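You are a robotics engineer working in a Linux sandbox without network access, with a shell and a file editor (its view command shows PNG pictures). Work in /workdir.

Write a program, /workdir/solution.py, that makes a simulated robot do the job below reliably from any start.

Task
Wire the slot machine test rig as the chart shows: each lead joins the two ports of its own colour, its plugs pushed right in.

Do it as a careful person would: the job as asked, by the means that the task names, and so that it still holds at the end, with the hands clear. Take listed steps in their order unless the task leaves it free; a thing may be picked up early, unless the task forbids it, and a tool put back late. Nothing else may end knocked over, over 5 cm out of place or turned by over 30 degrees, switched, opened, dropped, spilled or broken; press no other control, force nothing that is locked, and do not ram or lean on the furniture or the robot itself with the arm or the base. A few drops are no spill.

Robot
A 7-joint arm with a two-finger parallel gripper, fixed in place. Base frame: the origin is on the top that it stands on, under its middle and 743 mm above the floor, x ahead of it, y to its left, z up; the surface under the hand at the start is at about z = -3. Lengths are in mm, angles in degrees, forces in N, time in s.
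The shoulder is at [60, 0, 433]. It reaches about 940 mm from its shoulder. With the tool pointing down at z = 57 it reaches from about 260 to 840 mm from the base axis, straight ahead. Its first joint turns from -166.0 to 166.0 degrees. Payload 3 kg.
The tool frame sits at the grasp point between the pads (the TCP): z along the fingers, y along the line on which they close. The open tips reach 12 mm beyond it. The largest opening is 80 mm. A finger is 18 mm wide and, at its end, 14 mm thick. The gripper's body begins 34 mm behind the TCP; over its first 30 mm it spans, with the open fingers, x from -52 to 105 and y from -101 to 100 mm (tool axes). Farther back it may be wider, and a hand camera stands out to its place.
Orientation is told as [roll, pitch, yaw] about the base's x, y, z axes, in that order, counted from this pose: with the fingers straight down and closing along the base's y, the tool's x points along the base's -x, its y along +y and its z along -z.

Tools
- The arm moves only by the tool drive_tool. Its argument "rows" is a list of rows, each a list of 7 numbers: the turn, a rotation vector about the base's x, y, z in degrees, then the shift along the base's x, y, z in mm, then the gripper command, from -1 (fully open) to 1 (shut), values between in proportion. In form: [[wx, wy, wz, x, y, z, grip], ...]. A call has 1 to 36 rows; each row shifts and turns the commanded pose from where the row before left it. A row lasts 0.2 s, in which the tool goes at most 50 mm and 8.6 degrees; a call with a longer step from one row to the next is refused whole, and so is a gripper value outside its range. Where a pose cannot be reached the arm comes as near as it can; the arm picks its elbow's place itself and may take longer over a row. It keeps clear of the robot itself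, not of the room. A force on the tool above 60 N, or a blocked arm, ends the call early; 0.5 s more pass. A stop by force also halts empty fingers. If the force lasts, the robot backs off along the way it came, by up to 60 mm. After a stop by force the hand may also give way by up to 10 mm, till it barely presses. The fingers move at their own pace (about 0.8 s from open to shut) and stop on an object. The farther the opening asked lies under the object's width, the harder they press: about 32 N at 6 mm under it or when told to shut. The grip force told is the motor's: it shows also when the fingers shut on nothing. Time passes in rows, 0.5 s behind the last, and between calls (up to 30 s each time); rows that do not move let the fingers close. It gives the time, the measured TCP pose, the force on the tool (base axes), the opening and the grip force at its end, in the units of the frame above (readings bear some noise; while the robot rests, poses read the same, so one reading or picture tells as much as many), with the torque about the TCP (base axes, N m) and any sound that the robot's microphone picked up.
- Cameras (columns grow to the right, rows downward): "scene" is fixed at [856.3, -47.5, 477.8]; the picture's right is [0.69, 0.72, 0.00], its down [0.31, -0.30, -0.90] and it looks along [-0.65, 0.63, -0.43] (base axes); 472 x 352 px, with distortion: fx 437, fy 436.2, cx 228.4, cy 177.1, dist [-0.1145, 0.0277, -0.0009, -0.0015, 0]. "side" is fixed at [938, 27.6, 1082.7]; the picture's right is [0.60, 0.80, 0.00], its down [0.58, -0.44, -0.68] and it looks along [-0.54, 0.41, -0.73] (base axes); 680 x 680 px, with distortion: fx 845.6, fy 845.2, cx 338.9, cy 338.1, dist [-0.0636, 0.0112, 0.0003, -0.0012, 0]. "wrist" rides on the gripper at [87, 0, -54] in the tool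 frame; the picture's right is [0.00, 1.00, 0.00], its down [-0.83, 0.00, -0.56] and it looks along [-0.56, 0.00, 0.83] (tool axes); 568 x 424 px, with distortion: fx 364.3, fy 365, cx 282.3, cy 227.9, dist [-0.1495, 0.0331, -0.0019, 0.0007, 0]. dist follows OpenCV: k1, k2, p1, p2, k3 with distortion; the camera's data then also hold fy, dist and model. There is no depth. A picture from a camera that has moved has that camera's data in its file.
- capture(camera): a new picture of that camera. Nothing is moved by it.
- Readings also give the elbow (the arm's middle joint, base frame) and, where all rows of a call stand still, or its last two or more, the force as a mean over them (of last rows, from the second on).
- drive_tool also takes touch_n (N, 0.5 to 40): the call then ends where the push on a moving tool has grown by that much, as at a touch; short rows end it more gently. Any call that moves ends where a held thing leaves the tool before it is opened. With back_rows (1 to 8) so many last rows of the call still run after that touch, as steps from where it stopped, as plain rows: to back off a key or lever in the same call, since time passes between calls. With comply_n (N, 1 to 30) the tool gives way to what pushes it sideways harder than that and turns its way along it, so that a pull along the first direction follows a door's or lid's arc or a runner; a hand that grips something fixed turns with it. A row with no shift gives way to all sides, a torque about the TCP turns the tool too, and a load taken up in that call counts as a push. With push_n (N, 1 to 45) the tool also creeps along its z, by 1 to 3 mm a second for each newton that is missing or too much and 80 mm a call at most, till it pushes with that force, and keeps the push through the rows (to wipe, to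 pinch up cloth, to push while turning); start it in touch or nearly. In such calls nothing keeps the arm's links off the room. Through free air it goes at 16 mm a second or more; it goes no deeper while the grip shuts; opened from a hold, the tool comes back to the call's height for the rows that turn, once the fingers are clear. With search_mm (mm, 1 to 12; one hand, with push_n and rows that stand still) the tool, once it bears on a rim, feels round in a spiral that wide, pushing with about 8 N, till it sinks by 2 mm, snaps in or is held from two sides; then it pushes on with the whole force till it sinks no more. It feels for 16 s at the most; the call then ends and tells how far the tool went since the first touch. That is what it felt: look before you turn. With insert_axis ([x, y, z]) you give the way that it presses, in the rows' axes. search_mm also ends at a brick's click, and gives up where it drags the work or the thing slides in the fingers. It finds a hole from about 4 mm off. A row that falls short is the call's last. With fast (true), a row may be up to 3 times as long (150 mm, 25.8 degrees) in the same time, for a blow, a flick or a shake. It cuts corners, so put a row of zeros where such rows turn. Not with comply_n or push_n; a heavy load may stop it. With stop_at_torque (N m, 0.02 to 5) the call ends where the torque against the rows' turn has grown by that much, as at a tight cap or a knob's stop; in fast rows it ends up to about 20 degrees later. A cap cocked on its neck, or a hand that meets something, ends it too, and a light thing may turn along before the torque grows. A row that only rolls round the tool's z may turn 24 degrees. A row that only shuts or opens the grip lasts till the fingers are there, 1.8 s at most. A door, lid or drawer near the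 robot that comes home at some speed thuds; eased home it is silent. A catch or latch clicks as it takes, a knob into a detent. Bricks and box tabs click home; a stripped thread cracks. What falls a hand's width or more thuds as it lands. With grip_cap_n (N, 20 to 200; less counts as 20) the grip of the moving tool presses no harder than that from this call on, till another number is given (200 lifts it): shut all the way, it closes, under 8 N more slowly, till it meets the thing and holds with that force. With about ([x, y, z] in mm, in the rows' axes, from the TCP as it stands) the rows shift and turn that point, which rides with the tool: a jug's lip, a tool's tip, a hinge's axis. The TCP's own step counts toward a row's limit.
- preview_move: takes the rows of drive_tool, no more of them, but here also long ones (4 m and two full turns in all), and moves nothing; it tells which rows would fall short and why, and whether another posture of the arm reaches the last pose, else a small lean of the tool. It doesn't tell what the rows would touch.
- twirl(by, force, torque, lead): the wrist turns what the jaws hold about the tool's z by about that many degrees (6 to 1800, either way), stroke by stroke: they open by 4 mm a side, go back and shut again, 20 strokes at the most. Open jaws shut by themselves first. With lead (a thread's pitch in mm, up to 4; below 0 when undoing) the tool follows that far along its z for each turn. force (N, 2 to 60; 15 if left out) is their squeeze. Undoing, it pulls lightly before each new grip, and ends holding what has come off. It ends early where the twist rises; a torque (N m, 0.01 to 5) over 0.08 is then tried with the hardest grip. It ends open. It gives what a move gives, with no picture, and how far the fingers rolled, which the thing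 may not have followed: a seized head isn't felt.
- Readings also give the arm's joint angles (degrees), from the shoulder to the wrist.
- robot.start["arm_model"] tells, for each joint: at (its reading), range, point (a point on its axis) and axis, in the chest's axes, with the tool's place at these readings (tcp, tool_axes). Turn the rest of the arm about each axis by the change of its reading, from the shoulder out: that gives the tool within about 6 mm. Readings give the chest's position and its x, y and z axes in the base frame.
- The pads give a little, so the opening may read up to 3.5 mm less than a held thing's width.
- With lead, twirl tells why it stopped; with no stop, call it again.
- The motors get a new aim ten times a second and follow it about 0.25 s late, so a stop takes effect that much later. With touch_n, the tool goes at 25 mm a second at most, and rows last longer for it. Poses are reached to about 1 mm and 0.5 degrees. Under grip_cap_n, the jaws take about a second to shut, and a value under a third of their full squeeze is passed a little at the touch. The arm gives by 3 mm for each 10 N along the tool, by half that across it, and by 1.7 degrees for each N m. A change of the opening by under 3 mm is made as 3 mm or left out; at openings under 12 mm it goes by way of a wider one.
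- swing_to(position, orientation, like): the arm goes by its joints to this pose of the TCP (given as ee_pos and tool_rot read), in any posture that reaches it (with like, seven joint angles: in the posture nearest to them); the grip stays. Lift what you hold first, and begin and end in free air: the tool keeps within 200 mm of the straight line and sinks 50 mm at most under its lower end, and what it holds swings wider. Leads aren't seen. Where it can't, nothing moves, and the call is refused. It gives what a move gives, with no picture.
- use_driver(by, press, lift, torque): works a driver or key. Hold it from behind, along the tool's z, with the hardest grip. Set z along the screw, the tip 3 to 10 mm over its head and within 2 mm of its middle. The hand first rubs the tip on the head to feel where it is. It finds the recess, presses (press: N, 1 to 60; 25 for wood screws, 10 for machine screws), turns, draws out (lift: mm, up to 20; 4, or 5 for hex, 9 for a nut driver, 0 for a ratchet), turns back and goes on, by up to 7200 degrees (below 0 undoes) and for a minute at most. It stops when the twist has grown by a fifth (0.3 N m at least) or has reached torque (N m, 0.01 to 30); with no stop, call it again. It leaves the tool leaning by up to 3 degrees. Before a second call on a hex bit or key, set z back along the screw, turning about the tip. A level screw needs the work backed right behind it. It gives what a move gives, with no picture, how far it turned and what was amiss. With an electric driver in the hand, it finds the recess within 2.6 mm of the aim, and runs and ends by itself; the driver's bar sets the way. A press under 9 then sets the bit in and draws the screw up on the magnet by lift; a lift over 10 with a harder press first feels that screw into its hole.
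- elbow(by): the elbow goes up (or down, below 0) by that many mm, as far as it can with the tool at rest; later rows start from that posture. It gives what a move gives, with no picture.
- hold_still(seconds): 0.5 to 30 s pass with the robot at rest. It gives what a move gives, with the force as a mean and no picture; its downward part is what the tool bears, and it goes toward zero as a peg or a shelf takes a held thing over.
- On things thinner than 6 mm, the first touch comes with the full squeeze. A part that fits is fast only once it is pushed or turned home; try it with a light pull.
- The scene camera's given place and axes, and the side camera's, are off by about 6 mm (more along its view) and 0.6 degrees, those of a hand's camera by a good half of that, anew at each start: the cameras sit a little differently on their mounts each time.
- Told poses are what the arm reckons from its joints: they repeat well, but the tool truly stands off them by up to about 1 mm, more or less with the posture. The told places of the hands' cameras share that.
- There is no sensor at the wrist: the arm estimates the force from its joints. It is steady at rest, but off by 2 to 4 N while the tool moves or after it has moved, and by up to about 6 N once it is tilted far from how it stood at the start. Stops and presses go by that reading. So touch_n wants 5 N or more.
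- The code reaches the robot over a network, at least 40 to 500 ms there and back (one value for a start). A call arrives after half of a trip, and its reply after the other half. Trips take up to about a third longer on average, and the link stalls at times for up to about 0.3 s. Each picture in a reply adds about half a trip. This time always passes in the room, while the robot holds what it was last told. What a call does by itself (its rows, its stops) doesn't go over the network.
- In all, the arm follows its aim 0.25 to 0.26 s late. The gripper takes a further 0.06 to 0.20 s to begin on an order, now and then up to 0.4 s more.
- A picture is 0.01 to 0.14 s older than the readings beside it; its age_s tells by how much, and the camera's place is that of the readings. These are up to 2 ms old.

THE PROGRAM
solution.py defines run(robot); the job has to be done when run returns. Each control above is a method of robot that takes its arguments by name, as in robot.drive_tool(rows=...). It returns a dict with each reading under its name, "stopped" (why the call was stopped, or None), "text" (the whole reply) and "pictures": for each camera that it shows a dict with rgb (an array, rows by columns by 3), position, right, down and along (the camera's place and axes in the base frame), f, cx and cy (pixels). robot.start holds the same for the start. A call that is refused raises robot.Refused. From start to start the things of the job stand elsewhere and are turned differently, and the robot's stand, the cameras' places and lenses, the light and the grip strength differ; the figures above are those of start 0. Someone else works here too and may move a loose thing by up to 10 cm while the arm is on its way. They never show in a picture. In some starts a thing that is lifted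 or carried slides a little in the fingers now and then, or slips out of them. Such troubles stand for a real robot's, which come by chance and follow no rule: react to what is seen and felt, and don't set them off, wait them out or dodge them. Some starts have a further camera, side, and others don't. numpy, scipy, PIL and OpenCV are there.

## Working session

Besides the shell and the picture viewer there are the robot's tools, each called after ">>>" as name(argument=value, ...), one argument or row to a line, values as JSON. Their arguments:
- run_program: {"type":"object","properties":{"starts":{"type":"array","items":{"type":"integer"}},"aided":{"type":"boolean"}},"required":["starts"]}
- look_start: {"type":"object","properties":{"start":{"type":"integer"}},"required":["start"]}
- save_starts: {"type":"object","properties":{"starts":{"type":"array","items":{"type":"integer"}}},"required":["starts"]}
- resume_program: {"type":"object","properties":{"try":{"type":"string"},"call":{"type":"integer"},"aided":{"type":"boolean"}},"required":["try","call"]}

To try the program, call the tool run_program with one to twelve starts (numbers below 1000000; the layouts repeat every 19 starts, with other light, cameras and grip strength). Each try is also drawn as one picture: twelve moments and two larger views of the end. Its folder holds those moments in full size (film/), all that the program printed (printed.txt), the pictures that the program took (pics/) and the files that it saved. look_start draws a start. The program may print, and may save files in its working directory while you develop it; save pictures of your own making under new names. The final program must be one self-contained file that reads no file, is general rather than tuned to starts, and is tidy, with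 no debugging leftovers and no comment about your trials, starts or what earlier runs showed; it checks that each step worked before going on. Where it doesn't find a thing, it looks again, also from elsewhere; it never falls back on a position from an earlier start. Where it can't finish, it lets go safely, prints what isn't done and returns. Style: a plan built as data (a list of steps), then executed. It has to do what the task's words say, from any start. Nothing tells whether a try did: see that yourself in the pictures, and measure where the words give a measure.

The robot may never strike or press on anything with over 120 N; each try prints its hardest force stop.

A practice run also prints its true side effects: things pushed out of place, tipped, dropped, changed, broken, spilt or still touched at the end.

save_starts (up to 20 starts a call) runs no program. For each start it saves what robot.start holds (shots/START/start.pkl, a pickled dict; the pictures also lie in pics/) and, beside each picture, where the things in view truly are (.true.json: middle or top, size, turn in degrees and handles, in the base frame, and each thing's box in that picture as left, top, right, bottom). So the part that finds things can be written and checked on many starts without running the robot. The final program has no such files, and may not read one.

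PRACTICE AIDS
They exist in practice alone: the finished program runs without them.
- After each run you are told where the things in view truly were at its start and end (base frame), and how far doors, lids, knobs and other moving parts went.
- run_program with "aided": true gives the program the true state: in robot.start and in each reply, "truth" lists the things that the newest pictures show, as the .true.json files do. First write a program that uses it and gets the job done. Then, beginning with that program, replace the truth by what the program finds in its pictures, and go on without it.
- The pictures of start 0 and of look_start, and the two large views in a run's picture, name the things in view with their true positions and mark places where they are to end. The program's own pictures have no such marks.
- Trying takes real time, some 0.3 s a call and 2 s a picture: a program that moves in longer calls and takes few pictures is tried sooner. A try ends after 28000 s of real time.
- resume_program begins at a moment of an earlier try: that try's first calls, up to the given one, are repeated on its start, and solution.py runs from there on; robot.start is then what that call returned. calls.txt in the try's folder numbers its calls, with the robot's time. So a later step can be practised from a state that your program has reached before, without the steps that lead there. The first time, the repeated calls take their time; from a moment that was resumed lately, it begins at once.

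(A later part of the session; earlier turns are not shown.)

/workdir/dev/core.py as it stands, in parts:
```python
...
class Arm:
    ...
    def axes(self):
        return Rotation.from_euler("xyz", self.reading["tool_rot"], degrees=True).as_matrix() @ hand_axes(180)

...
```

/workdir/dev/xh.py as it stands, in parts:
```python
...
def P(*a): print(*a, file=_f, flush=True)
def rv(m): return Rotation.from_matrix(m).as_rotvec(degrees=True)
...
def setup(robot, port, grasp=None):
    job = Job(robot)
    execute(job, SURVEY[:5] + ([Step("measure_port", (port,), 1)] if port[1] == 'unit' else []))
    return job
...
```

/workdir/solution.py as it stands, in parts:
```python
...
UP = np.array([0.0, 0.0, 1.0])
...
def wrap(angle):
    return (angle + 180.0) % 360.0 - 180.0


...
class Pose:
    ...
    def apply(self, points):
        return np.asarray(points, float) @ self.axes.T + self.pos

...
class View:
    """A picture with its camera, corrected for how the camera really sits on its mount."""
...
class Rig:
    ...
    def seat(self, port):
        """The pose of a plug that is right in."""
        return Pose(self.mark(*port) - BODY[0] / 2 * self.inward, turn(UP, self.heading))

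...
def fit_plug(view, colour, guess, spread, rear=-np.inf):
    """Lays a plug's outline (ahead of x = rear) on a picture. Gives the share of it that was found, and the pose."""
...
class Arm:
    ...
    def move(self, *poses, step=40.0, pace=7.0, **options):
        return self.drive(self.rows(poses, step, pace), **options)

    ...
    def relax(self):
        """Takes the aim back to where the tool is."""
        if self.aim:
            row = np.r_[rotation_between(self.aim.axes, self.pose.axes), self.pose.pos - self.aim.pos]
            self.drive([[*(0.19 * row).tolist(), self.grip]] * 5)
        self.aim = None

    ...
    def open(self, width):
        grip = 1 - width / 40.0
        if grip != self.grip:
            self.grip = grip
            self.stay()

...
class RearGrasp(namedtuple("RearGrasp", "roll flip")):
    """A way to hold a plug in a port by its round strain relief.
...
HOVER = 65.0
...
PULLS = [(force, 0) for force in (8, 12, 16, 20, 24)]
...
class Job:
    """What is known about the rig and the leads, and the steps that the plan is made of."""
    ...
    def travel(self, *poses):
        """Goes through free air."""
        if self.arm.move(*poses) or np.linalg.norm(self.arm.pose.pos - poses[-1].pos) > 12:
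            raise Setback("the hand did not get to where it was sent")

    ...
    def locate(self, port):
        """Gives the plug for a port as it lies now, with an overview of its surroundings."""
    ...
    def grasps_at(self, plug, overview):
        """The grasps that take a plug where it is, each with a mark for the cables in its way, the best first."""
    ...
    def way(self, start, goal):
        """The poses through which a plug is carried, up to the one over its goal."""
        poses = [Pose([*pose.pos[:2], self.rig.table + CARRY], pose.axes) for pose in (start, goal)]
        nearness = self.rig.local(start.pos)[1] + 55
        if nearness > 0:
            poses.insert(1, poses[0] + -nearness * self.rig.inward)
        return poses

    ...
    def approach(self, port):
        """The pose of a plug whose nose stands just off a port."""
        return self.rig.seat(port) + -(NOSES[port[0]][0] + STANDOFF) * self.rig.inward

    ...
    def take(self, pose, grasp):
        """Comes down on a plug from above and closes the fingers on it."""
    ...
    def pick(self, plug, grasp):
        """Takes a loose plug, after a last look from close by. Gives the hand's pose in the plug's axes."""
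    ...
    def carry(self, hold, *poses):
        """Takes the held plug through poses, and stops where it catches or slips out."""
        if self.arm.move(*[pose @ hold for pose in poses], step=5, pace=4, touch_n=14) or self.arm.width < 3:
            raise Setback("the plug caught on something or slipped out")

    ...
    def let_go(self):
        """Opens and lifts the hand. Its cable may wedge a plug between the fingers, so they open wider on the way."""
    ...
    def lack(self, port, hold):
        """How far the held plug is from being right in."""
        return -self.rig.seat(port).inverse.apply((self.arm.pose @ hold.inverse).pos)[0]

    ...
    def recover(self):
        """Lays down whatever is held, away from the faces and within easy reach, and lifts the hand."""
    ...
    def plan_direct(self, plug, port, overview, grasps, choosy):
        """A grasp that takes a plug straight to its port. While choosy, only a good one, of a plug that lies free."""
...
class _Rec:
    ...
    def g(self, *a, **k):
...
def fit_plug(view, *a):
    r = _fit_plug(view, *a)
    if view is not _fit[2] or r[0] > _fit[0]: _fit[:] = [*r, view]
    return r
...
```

```bash
cd /workdir; python3 dev/brief.py $(cd runs; ls -d 025*) | cut -c1-700
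```

```text
== 025_start1
[blue unit] | toP(192.2 -75.0 7.0 h0) | pick (342.2 -47.8 7.1 h-8) G(6,-12,0,-9,0,0) | lay | pick (190.4 -75.4 7.3 h22) G(22,0,0,-4,0,0) ref x-0.1 s0.43 | hold #77 [ 0.  -0.8  2. ] w 18.9 s0.63 | push 7:9.8 13:9.8 14:7.6 22:7.4 22:7.4 = False | hold #88 [ 0.  -0.4  0. ] w 18.9 s0.56 | #93 t136 [ 24.7 -30.   38.1] F [-1. -3.  1.] w 18.9 {'push_n': 12,'search_mm': 3} in row 2: it sank and bears again,or is held from two sides; the c { | push 7:8.3 11:7.7 17:7.1 24:7.1 24:7.1 = False | hold #101 [ 0.  -0.7  1.8] w 18.9 s0.65 | #106 t155 [ 24.7 -30.1  38.4] F [-1. -3.  0.] w 18.9 {'push_n': 12,'search_mm': 5} in row 2: it sank and bears again,or is held from two sides; the c  | push 7:8.5 11:7.5
[blue unit] | pick (27.2 -63.2 7.3 h-14) G(22,0,0,-4,0,0) ref x0.4 s0.49 | hold #138 [ 0.   0.1 -0. ] w 18.3 s0.86 | push snap@29 | transfer [blue hub] [blue unit] | inspect #156 1.00 p(0.2 -0.1 0.1) h-0 | take P(24.0 -17.0 30.0 h0) R(-10,0) | pull 6 steps max -18 -1:15.7pop | hold #184 [ 0. -0. -0.] w 8.0 s1.00 | push 7:9.1 14:8.2 18:7.8 22:7.6 22:7.6 = False | hold #195 [ 0.  -0.2 -0. ] w 8.0 s0.99 | #200 t294 [346.4 -54.2  38.1] F [ -7. -12.   2.] w 7.1 {'push_n': 12,'search_mm': 3}  {'out of reach,approached as far as the arm can': 'row 2 (row 2: | push 11:10.9 14:10.8 20:10.7 23:10.2 23:10.2 = False | !! check_hold ('the plug has slid in the fingers') | #209 t305 [344.  -86.8  63.3] F [
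[blue unit] | pick (283.3 -86.4 7.2 h-61) G(38,0,0,-9,0,0) | !! check_hold ('the plug has slid in the fingers')
[blue unit] | pick (99.4 -101.8 7.3 h24) G(22,0,0,-4,0,0) | hold #261 [0.  0.1 0. ] w 18.3 s0.75 | push snap@33 | transfer [blue hub] [blue unit] | inspect #280 0.91 p(0.1 0.1 0.2) h-0 | take P(24.0 -17.0 30.0 h0) R(-10,0) | pull 5 steps max -14 -1:13.8pop | hold #307 [ 0.  -0.3 -1.6] w 7.8 s0.99 | push 6:9.3 11:8.5 17:8.2 22:7.1 22:7.1 = False | hold #318 [ 0.  -0.9 -1.7] w 7.8 s0.98 | #323 t493 [345.6 -54.5  36.5] F [-4. -8.  1.] w 6.7 {'push_n': 12,'search_mm': 3}  {'out of reach,approached as far as the arm can': 'row 2 (row 2: th | push 10:11.6 13:11.5 20:11.3 22:11.2 22:11.2 = False | !! check_hold ('the plug has slid in the fingers') | #332 t504 [343.2 -86.3  62.4] F [-1.  0.  0.] w 6
  yh:33N yu:34N
shift [None None]
[blue hub] | toP(37.4 -75.0 7.0 h0) | pick (37.4 -76.3 7.1 h59) G(38,0,0,-14,0,0) | lay | pick (36.7 -67.5 7.1 h17) G(22,0,0,-4,0,0) | hold #446 [ 0.   0.1 -0. ] w 18.3 s0.84 | push 6:9.2 10:7.8 17:7.4 22:6.0 26:6.0 26:6.0 = False | hold #458 [ 0. -0. -0.] w 18.3 s0.82 | #463 t696 [ 24.9 -29.4  37.9] F [-2. -4. -0.] w 18.3 {'push_n': 12,'search_mm': 3} in row 2: it sank and bears again,or is held from two sides; the c  | push 7:9.0 12:8.3 16:7.4 23:7.1 23:7.1 = False | hold #471 [ 0.   0.3 -0. ] w 18.3 s0.79 | #476 t716 [ 24.8 -29.2  37.9] F [-1. -4.  0.] w 18.3 {'push_n': 12,'search_mm': 5} in row 2: it sank and bears again,or is held from two sides; the c  | push 7:8.9 12:8.2 19:7.5 22:7.4
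  bh:34N gh:32N gu:50N rh:36N ru:34N
[blue unit] | transfer [blue hub] [blue unit] | inspect #676 1.00 p(0.1 0.5 0.2) h-0 | take P(24.0 -17.0 30.0 h0) R(-10,0) | pull 6 steps max -18 -1:15.7pop | hold #704 [ 0.  -0.7 -2.1] w 7.8 s0.98 | push 6:9.8 12:9.2 18:8.6 21:8.0 21:8.0 = False | !! check_hold ('the plug has slid in the fingers') | #716 t1032 [342.6 -90.8  63. ] F [-1. -1.  0.] w 7.8 {'touch_n': 20}  {'out of reach,approached as far as the arm can': 'row 8 (row 8: the arm is stre | (8 previews)
[blue unit] | shift [None None] | !! ('the plug cannot be taken where it lies')
  same
  0.1 2.1
[blue hub] | !! locate ('the plug was not found')
  same
  same
  -0.0 0.2 0.1 0.5
cpu 54 grip 38.9
== 025_start13
[blue unit] | toP(144.7 -105.0 7.0 h0) | pick (279.7 -166.6 6.9 h-34) G(0,-12,0,-4,0,0) | lay | pick (145.2 -108.8 7.2 h20) G(22,0,0,-4,0,0) | hold #79 [0.  0.2 0. ] w 18.1 s0.69 | push snap@13 | transfer [blue hub] [blue unit] | inspect #97 0.59 p(0.4 -0.1 0.1) h-0 | take P(24.0 -17.0 30.0 h0) R(-24,0) | pull 4 steps max -7 0:12.0pop | hold #137 [ 0.   0.6 -0. ] w 7.8 s0.82 | push snap@12 | inspect #153 0.77 p(0.8 0.7 0.1) h-0 | (22 previews)
  gh:20N hold[ 0.   0.5 -1.5]s0.72 yu:16N gu:10N bh*:15N rh:14N yh:16N ru:8N 1.4 0.2 1.5 0.4 0.6 0.3 0.1 0.1
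cpu 30 grip 51.6
== 025_start18
[blue unit] | toP(170.2 -105.0 7.0 h0) | pick (290.2 -157.7 7.0 h-50) G(30,0,0,-4,0,-12) | lay | pick (172.2 -104.8 7.2 h-6) G(22,0,0,-4,0,0) | hold #75 [-0.  -0.5  0. ] w 18.6 s0.75 | push snap@20 | transfer [blue hub] [blue unit] | inspect #92 1.00 p(0.4 0.1 0.2) h-0 | take P(24.0 -17.0 30.0 h0) R(-14,0) | pull 35 steps max -18 -4:12.1pop | !! check_hold ('the plug has slid in the fingers') | #154 t210 [346.  -88.3  64. ] F [-0.  1. -0.] w 7.0 {'touch_n': 20}  {'out of reach,approached as far as the arm can': 'row 8 (row 8: the arm is stret | (12 previews)
[blue unit] | toP(184.0 -90.0 7.0 h0) | pick (259.0 -72.3 7.1 h4) G(14,0,0,-14,0,0) | lay | pick (184.6 -90.3 7.2 h5) G(22,0,0,-4,0,0) | hold #196 [ 0.  -0.3 -0. ] w 18.6 s0.88 | push snap@16 | transfer [blue hub] [blue unit] | inspect #212 1.00 p(0.2 0.4 0.2) h0 | take P(24.0 -17.0 30.0 h0) R(-14,0) | #271 t362 [ 20.  -53.5  35.7] F [-2. -7.  0.] w 7.0 {}  {'heard': 'pop'} | pull 38 steps max -19 -16:8.1 | !! check_hold ('the plug has slid in the fingers') | #277 t384 [345.6 -89.4  61.8] F [0. 3. 0.] w 7.0 {'touch_n': 20}  {'out of reach,approached as far as the arm can': 'row 7 (row 7: the arm is stretche | (12 previews)
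[blue unit] | toP(170.7 -105.0 7.0 h0) | pick (260.7 -68.3 7.1 h3) G(14,0,0,-19,0,0) | lay | pick (171.5 -105.4 7.2 h3) G(22,0,0,-4,0,0) | hold #320 [ 0.  -0.8  0. ] w 18.6 s0.85 | push snap@21 | transfer [blue hub] [blue unit] | inspect #337 0.70 p(0.5 0.4 0.1) h-1 | take P(24.0 -17.0 30.0 h0) R(-14,0) | !! transfer Refused('row 1 steps farther than a row can; nothing moved') | (12 previews)
pull 39 steps max -20 -19:6.7
[blue unit] | transfer [blue hub] [blue unit] | inspect #403 0.62 p(-2.6 1.3 0.1) h-3 | take P(22.7 -19.6 30.1 h-3) R(-14,0) | pull 17 steps max -17 -3:15.5pop | !! check_hold ('the plug has slid in the fingers') | #447 t600 [346.2 -84.4  62.6] F [-1.  1.  0.] w 7.3 {'touch_n': 20}  {'out of reach,approached as far as the arm can': 'row 6 (row 6: the arm is stret | (12 previews)
shift [None None]
[blue hub] | pick (36.4 -46.6 7.2 h-5) G(22,0,0,-4,0,0) | hold #472 [ 0.  -0.7 -1.5] w 18.6 s0.89 | push 5:9.7 11:7.6 18:7.2 22:7.2 22:7.2 = False | hold #483 [ 0.  -0.9 -2.3] w 18.6 s0.87 | #488 t673 [ 22.6 -26.5  39.5] F [ 2. -0.  1.] w 18.6 {'push_n': 12,'search_mm': 3} in row 2: it sank and bears again,or is held from two sides; the c  | push snap@25 | inspect #502 1.00 p(0.2 0.1 0.1) h-0
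  gh:18N gu*:20N
toP(-97.5 -150.0 7.0 h0)
pick (-67.5 -124.6 7.3 h25) G(22,0,0,-9,4.5,0)
lay
  rh:26N yh:29N hold[0.  0.  1.6]s0.74 yu:23N ru:26N
[blue unit] | transfer [blue hub] [blue unit] | inspect #734 1.00 p(0.3 0.2 0.2) h-0 | !! transfer ('the plug cannot be reached') | (22 previews)
  same
[blue unit] | transfer [blue hub] [blue unit] | inspect #784 1.00 p(0.3 0.4 0.2) h-0 | take P(24.0 -17.0 30.0 h0) R(-12,0) | #821 t1081 [ 20.7 -51.9  35.3] F [-2. -4.  1.] w 7.8 {}  {'heard': 'pop'} | pull 18 steps max -18 -12:7.4 | hold #826 [-0.  -0.6 -1.8] w 7.8 s0.95 | push 4:8.0 13:7.7 20:7.7 22:7.6 22:7.6 = False | hold #837 [-0.  -1.2 -2.6] w 7.8 s0.77 | #842 t1138 [342.9 -51.6  32.9] F [ 2. -7. -0.] w 7.0 {'push_n': 12,'search_mm': 3}  {'out of reach,approached as far as the arm can': 'row 2 (row 2: t | push snap@18 | inspect #855 0.65 p(-0.7 1.0 0.1) h-3 | (10 previews)
  bh**:24N 0.1 1.6 0.4 0.0 1.8 -0.0
cpu 50 grip 21.7
== 025_start2
[blue unit] | toP(133.5 -105.0 7.0 h0) | pick (313.5 -48.5 7.2 h-9) G(6,-15,0,-4,0,0) ref x0.0 s0.00 | lay | toP(127.3 -105.0 7.0 h0) | pick (142.3 -112.5 7.3 h60) G(22,0,0,-4,0,0) | lay | pick (136.1 -110.9 7.3 h52) G(22,0,0,-4,0,0) | hold #97 [ 0. -0. -0.] w 18.4 s0.81 | push snap@12 | transfer [blue hub] [blue unit] | inspect #113 1.00 p(-0.0 -0.1 0.2) h-0 | take P(24.0 -17.0 30.0 h0) R(-28,0) | !! transfer ('the plug did not come out') | (26 previews)
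pull 5 steps max -11 -11:8.4
[blue unit] | transfer [blue hub] [blue unit] | inspect #160 1.00 p(0.3 0.2 0.2) h-0 | take P(24.0 -17.0 30.0 h0) R(-26,0) | !! transfer ('the plug did not come out') | (24 previews)
pull 5 steps max -11 -10:9.1
[blue unit] | transfer [blue hub] [blue unit] | inspect #205 0.96 p(0.2 -0.2 0.2) h1 | take P(24.0 -17.0 30.0 h0) R(-26,0) | !! transfer ('the plug did not come out') | (24 previews)
pull 5 steps max -12 -12:8.9
[blue unit] | transfer [blue hub] [blue unit] | inspect #250 0.85 p(-0.8 -0.8 0.1) h2 | take P(24.0 -17.0 30.0 h0) R(-26,0) | !! transfer ('the plug did not come out') | (24 previews)
pull 5 steps max -11 -11:8.7
  yh:22N gh:11N yu:11N gu:16N
shift [None None]
  -0.7
  same
  rh*:17N ru:23N
[blue unit] | transfer [blue hub] [blue unit] | inspect #506 0.95 p(-0.9 -1.2 0.1) h3 | !! transfer ('the plug cannot be reached') | (22 previews)
  same
  same
  -0.1 0.2 0.7 0.6 -0.5 0.3 0.4
cpu 37 grip 27.8
== 025_start3Traceback (most recent call last):
  File "/workdir/dev/brief.py", line 30, in <module>
    h=[float(x) for x in m[4][1:-1].split()]
       ~~~~~^^^
ValueError: could not convert string to float: ']'
```

```bash
cd /workdir && sed -i 's/(\\\[\.\*?\\\]) w/(\\[[^]]*\\]) w/' dev/brief.py && python3 dev/brief.py 025_start3 025_start4 | cut -c1-600 | head -8
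cat > dev/x7.py <<'E'
def run(robot):
    hub = ('blue', 'hub')
    job = setup(robot, hub); arm = job.arm; rig = job.rig; n = rig.inward; S = rig.seat(hub)
    def report(tag, e):
        r = robot.capture(camera='wrist'); v = View(r['pictures']['wrist'], rig.mount)
        sc, pose = fit_plug(v, 'blue', e, (0.3, 2, 3, 3, 3, 3)); d = e.inverse @ pose
        t = min([t for t in r['truth'] if 'plug' in t['name']], key=lambda t: np.linalg.norm(t['centre'] - e.pos))
        P('  ', tag, 'w', arm.width, (round(sc, 2), d.pos.round(1).tolist(), rv(d.axes).round(1).tolist()) if tag != 'hang' else '', 'true', (e.inverse.apply(t['centre']) + [1.4, 0, 0]).round(1), 'tall', t['foot_top_z'][1] - t['foot_top_z'][0], t['tilt'], round(wrap(t['yaw']+90-e.heading)))
    line = []
    def flush(tag): P(tag, *line, 'w', arm.width); line.clear()
    def bear(p, hold, *a):
        r = Job.bear(job, p, hold, *a); line.append('%.0f:%.1f%s' % (-arm.force @ n, job.lack(p, hold), arm.reading.get('heard', ''))); return r
    try:
        plug, ov = job.locate(hub); g = job.plan_direct(plug, hub, ov, job.grasps_at(plug, ov), False)
        hold = job.pick(plug, g); job.carry(hold, *job.way(plug.pose, job.approach(hub)))
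        for depth in (5.6, 6.3, 5.6):
            job.carry(hold, job.approach(hub)); arm.move(job.approach(hub) @ hold + 3 * n); arm.sounds = ''
            arm.move(S @ hold + -5 * n, step=1.5, touch_n=8)
            for f in range(8, 50, 2):
                if job.lack(hub, hold) < depth: break
                bear(hub, hold, f)
            arm.relax(); flush('in'); lack = job.lack(hub, hold); job.let_go()
            e = S + -lack * n; g = RearGrasp(-20, 0); hold = g.hold
            arm.open(g.gape); job.travel(e @ hold + HOVER * UP); report('hang', e)
            job.take(e, g); w = arm.width
            for f, rock in PULLS:
                bear(hub, hold, -min(f, 10), rock * hold.axes[:, 2])
                if job.lack(hub, hold) > 10: break
            arm.relax(); flush('pull %.1f' % w)
            job.carry(hold, job.approach(hub), job.approach(hub) + 28 * UP); report('out', arm.pose @ hold.inverse)
        job.recover()
    except Setback as e: flush(''); P(e, arm.width, arm.reading['stopped'])
E
cat src/[a-e]_*.py dev/xh.py dev/x7.py > solution.py; python3 -m py_compile solution.py
```

```text
== 025_start3
[blue unit] | pick (278.5 -82.0 7.0 h18) G(6,0,0,-4,0,0) | hold #55 [-0.   0.2  0. ] w 18.0 s0.93 | push snap@19 | transfer [blue hub] [blue unit] | inspect #72 1.00 p(-0.0 -0.1 0.1) h-0 | take P(24.0 -17.0 30.0 h0) R(-4,0) | pull 5 steps max -16 1:12.7pop | hold #93 [0.  0.3 0. ] w 7.6 s1.00 | push snap@19 | inspect #110 0.85 p(1.0 0.5 0.1) h-0
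  gh:24N yu:20N gu:23N bh:29N rh:27N yh:19N ru:22N 0.9 -0.1 1.2 0.9 0.3 0.4 0.4 0.2
cpu 24 grip 62.7
== 025_start4
[blue unit] | toP(179.5 -105.0 7.0 h0) | pick (329.5 -76.8 7.2 h1) G(6,-15,0,-4,0,0) | lay | pick (178.1 -106.3 7.3 h14) G(22,0,0,-4,0,0) | hold #77 [ 0.  -0.1  0. ] w 18.4 s0.82 | push snap@24 | transfer [blue hub] [blue unit] | inspect #94 1.00 p(0.2 -0.3 0.2) h0 | take P(24.0 -17.0 30.0 h0) R(-12,0) | !! transfer ('the plug did not come out') | (10 previews)
pull 4 steps max -5 -5:8.8
[blue unit] | transfer [blue hub] [blue unit] | inspect #124 0.95 p(-0.7 -0.1 0.1) h-0 | take P(24.0 -17.0 30.0 h0) R(-12,0) | !! transfer ('the plug did not come out') | (10 previews)
```

>>> run_program(
  starts=[1,2,18],
  aided=true,
)

```text
start 1: the program ran to its end; ended at 135 s after 108 calls; force stops 0; side effects: none; picture: runs/026_start1/film.png
truly, at the start (base frame, mm): red lead middle [331.0, -329.0, -3.0]; red plug middle [516.0, -217.0, 2.0], turned -34.0 degrees; red plug middle [197.0, -279.0, 2.0], turned -24.0 degrees; yellow lead middle [281.0, -278.0, -2.0]; yellow plug middle [361.0, -218.0, 2.0], turned -35.0 degrees; yellow plug middle [246.0, -206.0, 2.0], turned -15.0 degrees; green lead middle [722.0, -234.0, 4.0]; green plug middle [669.0, -167.0, 2.0], turned 4.0 degrees; green plug middle [759.0, -170.0, 5.0], turned 0.0 degrees; blue lead middle [730.0, -205.0, -2.0]; blue plug middle [551.0, -134.0, 2.0], turned 35.0 degrees; blue plug middle [857.0, -84.0, 2.0], turned 3.0 degrees; wiring chart middle [367.0, 202.0, 128.0], turned 13.0 degrees
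truly, at the end (base frame, mm): red lead middle [331.0, -329.0, -3.0]; red plug middle [516.0, -217.0, 2.0], turned -34.0 degrees; red plug middle [197.0, -279.0, 2.0], turned -24.0 degrees; yellow lead middle [281.0, -278.0, -2.0]; yellow plug middle [361.0, -218.0, 2.0], turned -35.0 degrees; yellow plug middle [246.0, -206.0, 2.0], turned -15.0 degrees; green lead middle [699.0, -220.0, 3.0]; green plug middle [656.0, -146.0, 2.0], turned -5.0 degrees; green plug middle [751.0, -163.0, 5.0], turned -13.0 degrees; blue lead middle [703.0, -205.0, -2.0]; blue plug middle [552.0, -124.0, 2.0], turned 9.0 degrees; blue plug middle [853.0, -91.0, 2.0], turned -9.0 degrees; wiring chart middle [367.0, 202.0, 128.0], turned 13.0 degrees

start 2: the program ran to its end; ended at 153 s after 130 calls; force stops 0; side effects: rig blue lead a is still touched; rig blue lead is still touched; picture: runs/026_start2/film.png
truly, at the start (base frame, mm): red lead middle [341.0, -388.0, 0.0]; red plug middle [557.0, -393.0, 4.0], turned -59.0 degrees; red plug middle [132.0, -312.0, 4.0], turned 47.0 degrees; yellow lead middle [345.0, -333.0, 0.0]; yellow plug middle [396.0, -266.0, 4.0], turned 6.0 degrees; yellow plug middle [288.0, -260.0, 4.0], turned 3.0 degrees; green lead middle [631.0, -358.0, 3.0]; green plug middle [555.0, -306.0, 5.0], turned 14.0 degrees; green plug middle [699.0, -278.0, 4.0], turned -15.0 degrees; blue lead middle [668.0, -348.0, 0.0]; blue plug middle [511.0, -257.0, 4.0], turned 5.0 degrees; blue plug middle [827.0, -253.0, 4.0], turned -8.0 degrees; salami baguette middle [-81.0, -282.0, 20.0], turned 5.0 degrees
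truly, at the end (base frame, mm): red lead middle [341.0, -388.0, 0.0]; red plug middle [557.0, -393.0, 4.0], turned -59.0 degrees; red plug middle [132.0, -312.0, 4.0], turned 47.0 degrees; yellow lead middle [345.0, -333.0, 0.0]; yellow plug middle [396.0, -266.0, 4.0], turned 6.0 degrees; yellow plug middle [288.0, -260.0, 4.0], turned 3.0 degrees; green lead middle [635.0, -346.0, 10.0]; green plug middle [570.0, -278.0, 9.0], turned 8.0 degrees; green plug middle [700.0, -278.0, 4.0], turned -11.0 degrees; blue lead middle [674.0, -335.0, 11.0]; blue plug middle [539.0, -225.0, 41.0], turned 0.0 degrees; blue plug middle [827.0, -253.0, 4.0], turned -8.0 degrees; wiring chart middle [609.0, 97.0, 130.0], turned -12.0 degrees

start 18: the program crashed; ended at 31 s after 25 calls; force stops 0; side effects: none; picture: runs/026_start18/film.png
truly, at the start (base frame, mm): red lead middle [262.0, -410.0, -4.0]; red plug middle [384.0, -346.0, 1.0], turned 23.0 degrees; red plug middle [97.0, -289.0, 1.0], turned 36.0 degrees; yellow lead middle [342.0, -442.0, 0.0]; yellow plug middle [377.0, -380.0, 2.0], turned 20.0 degrees; yellow plug middle [285.0, -365.0, 1.0], turned 8.0 degrees; green lead middle [622.0, -415.0, -3.0]; green plug middle [524.0, -386.0, 1.0], turned 39.0 degrees; green plug middle [703.0, -332.0, 1.0], turned -32.0 degrees; blue lead middle [547.0, -464.0, -4.0]; blue plug middle [503.0, -326.0, 1.0], turned -51.0 degrees; blue plug middle [729.0, -444.0, 1.0], turned -55.0 degrees; wiring chart middle [602.0, -5.0, 126.0], turned 6.0 degrees
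truly, at the end (base frame, mm): red lead middle [262.0, -410.0, -4.0]; red plug middle [384.0, -346.0, 1.0], turned 23.0 degrees; red plug middle [97.0, -289.0, 1.0], turned 36.0 degrees; yellow lead middle [342.0, -442.0, 0.0]; yellow plug middle [377.0, -380.0, 2.0], turned 20.0 degrees; yellow plug middle [285.0, -365.0, 1.0], turned 8.0 degrees; green lead middle [622.0, -415.0, -3.0]; green plug middle [524.0, -386.0, 1.0], turned 39.0 degrees; green plug middle [703.0, -332.0, 1.0], turned -32.0 degrees; blue lead middle [547.0, -464.0, -4.0]; blue plug middle [503.0, -326.0, 1.0], turned -51.0 degrees; blue plug middle [729.0, -444.0, 1.0], turned -55.0 degrees; wiring chart middle [602.0, -5.0, 126.0], turned 6.0 degrees
Traceback (most recent call last):
  File "solution.py", line 1342, in run
    hold = job.pick(plug, g); job.carry(hold, *job.way(plug.pose, job.approach(hub)))
  File "solution.py", line 989, in pick
    arm, hold = self.arm, grasp.hold
                          ^^^^^^^^^^
AttributeError: 'NoneType' object has no attribute 'hold'
```

```bash
cd /workdir; for s in 1 2 18; do echo == $s; cat runs/026_start$s/say.txt | tr -s ' ' | cut -c1-300; done
```

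```text
== 1
in 9:8.8 8:8.7 10:8.5 12:8.2 14:7.9 17:7.9 18:7.4 21:7.4 22:7.3 22:6.4 26:5.5 w 18.3
 hang w 18.3 true [-1.2 -2.9 -3.1] tall 20.0 96 7
pull 6.9 1:7.7 -4:7.7 -8:7.8 -1:12.7 w 6.9
 out w 6.9 (0.94, [0.2, -2.1, -4.6], [0.4, -5.4, -1.2]) true [ 1.1 -1.3 -4.2] tall 22.0 98 0
in 6:10.7 9:10.7 12:10.6 12:10.6 15:10.7 19:10.7 20:10.7 19:10.7 23:10.6 26:10.5 26:10.5 29:10.5 32:10.3 33:10.2 34:10.2 36:10.2 39:10.0 42:9.9 42:10.0 46:9.9 47:9.9 w 7.6
 hang w 17.6 true [ -2.1 -10. -23.1] tall 14.0 90 -2
 w 0.0
the fingers did not close on the plug alone 0.0 None
== 2
in 5:7.1 6:6.2 9:5.3 w 18.4
 hang w 18.4 true [ 0.2 -0.5 0.7] tall 15.0 89 0
pull 7.7 -5:5.6 -8:6.0 -8:6.0 -7:6.6 -1:12.9 w 7.6
 out w 7.6 (0.61, [0.3, -1.0, 0.2], [0.2, 1.4, 0.6]) true [ 0.3 -0. 0.1] tall 15.0 90 -1
in 7:7.4 9:6.7 9:6.6 11:5.6 w 7.6
 hang w 17.6 true [0.5 0.5 0.7] tall 16.0 88 -2
pull 7.7 -5:6.2 -7:6.2 -8:6.6 -8:7.4 -1:12.4 w 7.6
 out w 7.6 (0.79, [-0.2, -2.7, -2.9], [-7.7, 0.8, 0.4]) true [ 1.6 -0.7 -0.2] tall 16.0 91 0
in 5:8.0 9:7.7 10:7.6 11:6.5 12:5.9 11:3.7snap w 7.6
 hang w 18.5 true [ 2.3 -0.5 -0.3] tall 16.0 91 1
pull 7.6 -4:2.3 -8:2.5 -8:3.9 -7:4.3 -8:5.0 -7:6.0 -8:6.6 -9:7.6 -8:7.8 -9:8.3 -9:8.8 -9:9.3 -9:9.6 -10:10.7 w 4.9
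 w 2.9
the plug caught on something or slipped out 2.9 None
== 18
```

```bash
cd /workdir && wc -l src/*.py dev/*.py && cat src/a_geometry.py
```

```text
   116 src/a_geometry.py
   362 src/b_vision.py
   221 src/c_arm.py
   560 src/d_job.py
    43 src/e_plan.py
    28 dev/base.py
    36 dev/brief.py
    52 dev/cam.py
   262 dev/core.py
    19 dev/data.py
    18 dev/e1.py
    31 dev/e2.py
    18 dev/e3.py
    24 dev/e4.py
    27 dev/e5.py
    25 dev/e6.py
    12 dev/ed.py
    11 dev/held.py
    22 dev/holds.py
     8 dev/hp.py
    24 dev/insp.py
     8 dev/mont.py
    26 dev/plan.py
    16 dev/rec.py
   180 dev/see.py
    21 dev/slides.py
     9 dev/sumx.py
    38 dev/surv.py
    80 dev/trace.py
    21 dev/x1.py
    18 dev/x2.py
    23 dev/x3.py
    28 dev/x4.py
     6 dev/x5.py
    30 dev/x6.py
    32 dev/x7.py
     8 dev/x8.py
    16 dev/x_head.py
    25 dev/xh.py
  2504 total
"""Wires the slot machine test rig: every lead into the two ports of its own colour.

Lengths are in mm, angles in degrees, forces in N. The rig's own frame has its origin on the table under
the middle of the hub's face: u runs along the faces to the right, n into them, h up.
"""
import functools
import itertools
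from collections import namedtuple

import cv2
import numpy as np
from scipy.optimize import least_squares
from scipy.spatial.transform import Rotation

# The rig: colours, the ports' nominal places along u, and the sizes of its parts.
COLOURS = {"yellow": (235, 195, 40), "red": (205, 45, 45), "blue": (45, 105, 200), "green": (50, 155, 65)}
PORTS = {
    ("yellow", "hub"): -72, ("red", "hub"): -24, ("blue", "hub"): 24, ("green", "hub"): 72,
    ("red", "unit"): -345, ("yellow", "unit"): -205, ("green", "unit"): 205, ("blue", "unit"): 345,
}
DEVICES = {"red": (96, 100, 48), "yellow": (86, 100, 56), "hub": (198, 100, 52), "green": (90, 104, 60), "blue": (110, 60, 50)}
HOLES = {"yellow": (13.0, 9.0), "red": (6.0, 6.0), "blue": (13.5, 5.5), "green": (13.0, 9.0)}
FIELD = (32.0, 24.0)
TAB = (28.0, 10.0)
TAB_SETBACK = 9.0
PORT_HEIGHT = 30.0
HUB_HEIGHT = 52.0

# A plug: length, width and height of its body and of its nose.
BODY = np.array([34.0, 19.0, 14.0])
RELIEF = 8.4
NOSES = {"yellow": (12.0, 12.0, 8.0), "red": (9.0, 5.0, 5.0), "blue": (8.0, 12.5, 4.5), "green": (12.0, 12.0, 8.0)}

# The way of a cable out of its port: toward the lead's other port, and along n.
CABLE_BEND = np.array([(0, -20), (0, -35), (0, -50), (0, -65), (3, -80), (10, -95), (22, -107)])

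UP = np.array([0.0, 0.0, 1.0])
SIGNS = np.array(list(itertools.product((-1, 1), repeat=3)))


class Setback(Exception):
    """A step went otherwise than planned."""


# ---------------------------------------------------------------- geometry

def flat(angle):
    return np.array([np.cos(np.radians(angle)), np.sin(np.radians(angle)), 0.0])


def bearing(vector):
    return float(np.degrees(np.arctan2(vector[1], vector[0])))


def wrap(angle):
    return (angle + 180.0) % 360.0 - 180.0


def turn(axis, angle):
    return Rotation.from_rotvec(np.multiply.outer(angle, axis), degrees=True).as_matrix()


def rotation_between(first, second):
    return Rotation.from_matrix(second @ first.T).as_rotvec(degrees=True)


def hand_axes(heading, lean=0.0, roll=0.0):
    """Tool axes with the camera toward a heading, the hand leant back from it and rolled about it."""
    return turn(UP, heading) @ turn(flat(0), roll) @ turn(flat(90), -lean) @ np.diag([1.0, -1.0, -1.0])


class Pose:
    """A place and three axes (as columns). A plug's x runs to its nose."""

    def __init__(self, pos, axes):
        self.pos, self.axes = np.array(pos, float), np.array(axes, float)

    heading = property(lambda self: bearing(self.axes[:, 0]))
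    inverse = property(lambda self: Pose(-self.pos @ self.axes, self.axes.T))

    def __matmul__(self, other):
        return Pose(self.apply(other.pos), self.axes @ other.axes)

    def __add__(self, shift):
        return Pose(self.pos + shift, self.axes)

    def apply(self, points):
        return np.asarray(points, float) @ self.axes.T + self.pos

    def nudged(self, change):
        return self @ Pose(change[:3], Rotation.from_rotvec(change[3:], degrees=True).as_matrix())


class Box:
    """A box between two corners that are given in a pose's axes."""

    def __init__(self, pose, low, high):
        self.pose, self.middle, self.half = pose, np.add(low, high) / 2, np.abs(np.subtract(high, low)) / 2

    corners = property(lambda self: self.pose.apply(self.middle + SIGNS * self.half))

    def distance(self, points):
        return (np.abs(self.pose.inverse.apply(points) - self.middle) - self.half).max(-1)


def plane(origin, first, second, half_first, half_second, step):
    a = np.arange(-round(half_first / step), round(half_first / step) + 1) * step
    b = np.arange(-round(half_second / step), round(half_second / step) + 1) * step
    return origin + a[None, :, None] * first + b[:, None, None] * second


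def skin(low, high, step):
    """Points all over the surface of a box."""
    lines = [np.linspace(a, b, int(abs(b - a) / step) + 2) for a, b in zip(low, high)]
    points = np.stack(np.meshgrid(*lines), -1).reshape(-1, 3)
    return points[((points == low) | (points == high)).any(1)]
```

```bash
cd /workdir && cat src/c_arm.py
```

```text
# ---------------------------------------------------------------- the arm

CAMERA = np.array([87.0, 0.0, -54.0])
CAMERA_TILT = 34.0
GAPE = 27.0
LIGHT, FIRM = 20, 200
PALM = np.concatenate([skin(low, high, 12) for low, high in (
    ((-21, -101, -100), (21, 101, -34)), ((-28, -50, -100), (28, 50, -60)), ((-52, -25, -83), (-27, 25, -47)),
    ((70, -18, -85), (110, 18, -47)), ((20, -18, -90), (70, 18, -62)))])
FINGER = np.concatenate([skin((-9, 0, -10), (9, 14, 12), 4), skin((-10, 0, -34), (10, 25, -12), 8)])


def fingers(width):
    finger = FINGER + [0, width / 2, 0]
    return np.r_[finger, finger * [1, -1, 1]]


def clearance(hand, boxes, width=GAPE):
    points = hand.apply(np.r_[PALM, fingers(width)])
    return min((box.distance(points).min() for box in boxes if box.distance(hand.pos) < 170), default=np.inf)


def viewpoint(target, axes, distance, angle=CAMERA_TILT):
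    """The hand's pose that has a point at a distance from the camera and at an angle to the fingers."""
    sight = np.array([-np.sin(np.radians(angle)), 0, np.cos(np.radians(angle))])
    return Pose(target - axes @ (CAMERA + distance * sight), axes)


class Arm:
    """Moves between poses of the tool, and tells which poses can be reached."""

    def __init__(self, robot):
        self.robot = robot
        self.reading = robot.start
        self.model = {key: np.array(value, float) for key, value in robot.start["arm_model"].items()}
        self.chest = np.array(robot.start["chest position"], float)
        self.shoulder = self.chest + self.model["point"][1]
        self.grip = -1.0
        self.squeeze = FIRM
        self.aim = None
        self.sounds = ""

    width = property(lambda self: self.reading["gripper_width"])
    force = property(lambda self: np.array(self.reading["wrist_force"], float))

    @property
    def pose(self):
        spin = Rotation.from_euler("xyz", self.reading["tool_rot"], degrees=True).as_matrix()
        return Pose(self.reading["ee_pos"], spin @ hand_axes(180))

    def forward(self, joints):
        spin, shift = np.tile(np.eye(3), (len(joints), 1, 1)), np.tile(self.chest, (len(joints), 1))
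        points, axes = [], []
        for point, axis, angle in zip(self.model["point"], self.model["axis"], (joints - self.model["at"]).T):
            points.append(spin @ point + shift)
            axes.append(spin @ axis)
            spin = spin @ turn(axis / np.linalg.norm(axis), angle)
            shift = points[-1] - spin @ point
        return spin @ self.model["tcp"] + shift, spin @ self.model["tool_axes"].T, np.stack(points, 1), np.stack(axes, 1)

    def reachable(self, poses):
        """Which poses the arm takes with its elbow up and room left in every joint."""
        places, frames = np.array([pose.pos for pose in poses]), np.array([pose.axes for pose in poses])
        out = places - self.shoulder
        joints = np.tile([0.0, 35, 0, 115, 0, 35, 0], (len(poses), 1))
        joints[:, 0] = np.degrees(np.arctan2(out[:, 1], out[:, 0]))
        joints[:, 6] = wrap(joints[:, 0] - np.degrees(np.arctan2(frames[:, 1, 1], frames[:, 0, 1])) + 135) - 45
        for _ in range(25):
            tcp, tool, points, axes = self.forward(joints)
            twist = Rotation.from_matrix(frames @ tool.transpose(0, 2, 1)).as_rotvec()
            error = np.c_[places - tcp, 300 * twist, -20 * np.radians(joints[:, 2])]
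            upright = np.broadcast_to(20 * np.eye(7)[:, 2:3], (len(poses), 7, 1))
            slopes = np.concatenate([np.cross(axes, tcp[:, None] - points), 300 * axes, upright], 2)
            change = np.linalg.solve(slopes @ slopes.transpose(0, 2, 1) + 300 * np.eye(7), slopes @ error[..., None])
            joints += np.clip(np.degrees(change[..., 0]), -15, 15)
            joints[:, 3] = np.maximum(joints[:, 3], 36)
        room = np.minimum(joints - self.model["range"][:, 0], self.model["range"][:, 1] - joints)
        return (np.linalg.norm(error[:, :6], axis=1) < 1.0) & (room > [10, 2, 10, 2, 10, 4, 10]).all(1)

    def rows(self, poses, step, pace):
        """Rows through poses, turning the way that keeps the last joint in the middle of its range."""
        here, wrist, rows = self.pose, self.reading["joint angles"][6], []
        for there in poses:
            wrist += wrap(bearing(there.pos - self.shoulder) - bearing(here.pos - self.shoulder))
            yaw = wrap(bearing(there.axes[:, 1]) - bearing(here.axes[:, 1]))
            if abs(yaw) > 30:
                yaw = min((yaw - 360, yaw, yaw + 360), key=lambda yaw: abs(wrist - yaw - self.model["range"][6].mean()))
            tip = Rotation.from_matrix(turn(UP, -yaw) @ there.axes @ here.axes.T).as_rotvec(degrees=True)
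            shift = there.pos - here.pos
            count = int(np.ceil(max(1, np.linalg.norm(shift) / step, (abs(yaw) + np.linalg.norm(tip)) / pace)))
            spins = [Rotation.from_matrix(turn(UP, yaw * k / count) @ turn(tip, k / count)) for k in range(count + 1)]
            rows += [[*(b * a.inv()).as_rotvec(degrees=True).tolist(), *(shift / count).tolist(), self.grip]
                     for a, b in zip(spins, spins[1:])]
            here, wrist = there, wrist - yaw
        return rows

    def allows(self, *poses):
        """Whether the robot itself finds nothing against a way through these poses."""
        try:
            return "would fall short" not in self.robot.preview_move(rows=self.rows(poses, 200, 60)[:36])
        except self.robot.Refused:
            return False

    def drive(self, rows, **options):
        """Runs rows. Gives why they were stopped, or None."""
        for first in range(0, len(rows), 36):
            self.reading = self.robot.drive_tool(rows=rows[first:first + 36], grip_cap_n=self.squeeze, **options)
            self.sounds += str(self.reading.get("heard", ""))
            if self.reading["stopped"]:
                return self.reading["stopped"]
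        return None

    def move(self, *poses, step=40.0, pace=7.0, **options):
        return self.drive(self.rows(poses, step, pace), **options)

    def strain(self, spin, shift):
        """Moves the arm's aim, which lies ahead of the tool while it pushes."""
        aim = self.aim or self.pose
        stopped = self.drive([[*spin.tolist(), *shift.tolist(), self.grip]])
        self.aim = None if stopped else Pose(aim.pos + shift, turn(spin, 1) @ aim.axes)
        return stopped

    def relax(self):
        """Takes the aim back to where the tool is."""
        if self.aim:
            row = np.r_[rotation_between(self.aim.axes, self.pose.axes), self.pose.pos - self.aim.pos]
            self.drive([[*(0.19 * row).tolist(), self.grip]] * 5)
        self.aim = None

    def stay(self, count=1, **options):
        return self.drive([[0, 0, 0, 0, 0, 0, self.grip]] * count, **options)

    def open(self, width):
        grip = 1 - width / 40.0
        if grip != self.grip:
            self.grip = grip
            self.stay()

    def picture(self, camera="wrist"):
        return self.robot.capture(camera=camera)["pictures"][camera]


# ---------------------------------------------------------------- grasps

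class Grasp(namedtuple("Grasp", "lean roll flip along rise yaw")):
    """A way to take a lying plug by its sides.

    The hand leans back over the cable, rolls about the plug and, flipped, has its camera at the rear.
    The TCP lies `along` ahead of the body's middle, and the fingers end `rise` higher than they could.
    Where room is short, the hand comes down askew by `yaw`.
    """

    span = BODY[1]
    gape = property(lambda self: GAPE + 0.45 * abs(self.yaw))

    @property
    @functools.cache
    def hold(self):
        """The hand's pose in the plug's axes."""
        lean, roll = np.radians([abs(self.lean), abs(self.roll)])
        reach = 12 * np.cos(lean) + 9 * np.sin(lean)
        tip = 14 * np.sin(roll) + max(0.0, 1.2 - abs(self.roll) / 12) + self.rise
        half = self.span / 2 + 1.5 * np.sin(roll)
        side = half * np.cos(roll) - reach * np.sin(roll) - self.span / 2
        height = tip + half * np.sin(roll) + reach * np.cos(roll) - BODY[2] / 2
        axes = hand_axes(self.yaw, self.lean, self.roll) @ turn(UP, 180 * self.flip)
        return Pose([self.along, np.sign(self.roll) * side, height], axes)

    @property
    def landing(self):
        """Where the open fingers come down."""
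        return self.hold + (self.gape - self.span) / 2 * np.sin(np.radians(abs(self.roll))) * UP

    @property
    def squeeze(self):
        """A hard grip of a rolled hand would twist the plug out."""
        return LIGHT if abs(self.roll) > 7 else FIRM

    @property
    def firm(self):
        """Whether it keeps the plug level and bears the push into a port."""
        return not self.yaw and not self.roll and -10 <= self.along <= 4 and self.lean >= 0

    @property
    def cost(self):
        lean = abs(self.lean - 22) / 12 if not self.roll else 1.5 + abs(self.lean) / 6
        place = abs(self.along + 4) / 4 + 0.4 * self.rise
        return lean + place + abs(self.roll) / 2.5 + 5 * self.flip + abs(self.yaw) / 3


class RearGrasp(namedtuple("RearGrasp", "roll flip")):
    """A way to hold a plug in a port by its round strain relief.

    The fingers bear on the back of the body, and the hand may roll, which takes it farther.
    """

    span, gape, squeeze = RELIEF, 18.0, FIRM
    landing = property(lambda self: self.hold + [-3, 0, 0])

    @property
    def hold(self):
        axes = hand_axes(0, 0, self.roll) @ turn(UP, 180 * self.flip)
        return Pose([-BODY[0] / 2 - 9, 0, 0] - 5 * axes[:, 2], axes)


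def either_way(*angles):
    return [side * angle for angle in angles for side in (1, -1)]


def all_grasps():
    rolls = [0] + either_way(3, 6, 9, 12, 15, 18, 21)
    square = itertools.product((-12, 0, 6, 14, 22, 30, 38), rolls, (0, 1), (-4, -9, 2, 9, -14, -19), (0, 4.5), [0])
    askew = itertools.product((0, 14, 30), [0] + either_way(6, 12, 16), [0], (-4, -12), (0, 4.5), either_way(12, 24))
    grasps = [Grasp(*values) for values in itertools.chain(square, askew)]
    return sorted((grasp for grasp in grasps if not grasp.rise or abs(grasp.roll) < 8), key=lambda grasp: grasp.cost)


GRASPS = all_grasps()
REAR_GRASPS = [RearGrasp(roll, flip) for flip in (0, 1) for roll in [0] + either_way(*range(4, 31, 2))]
```

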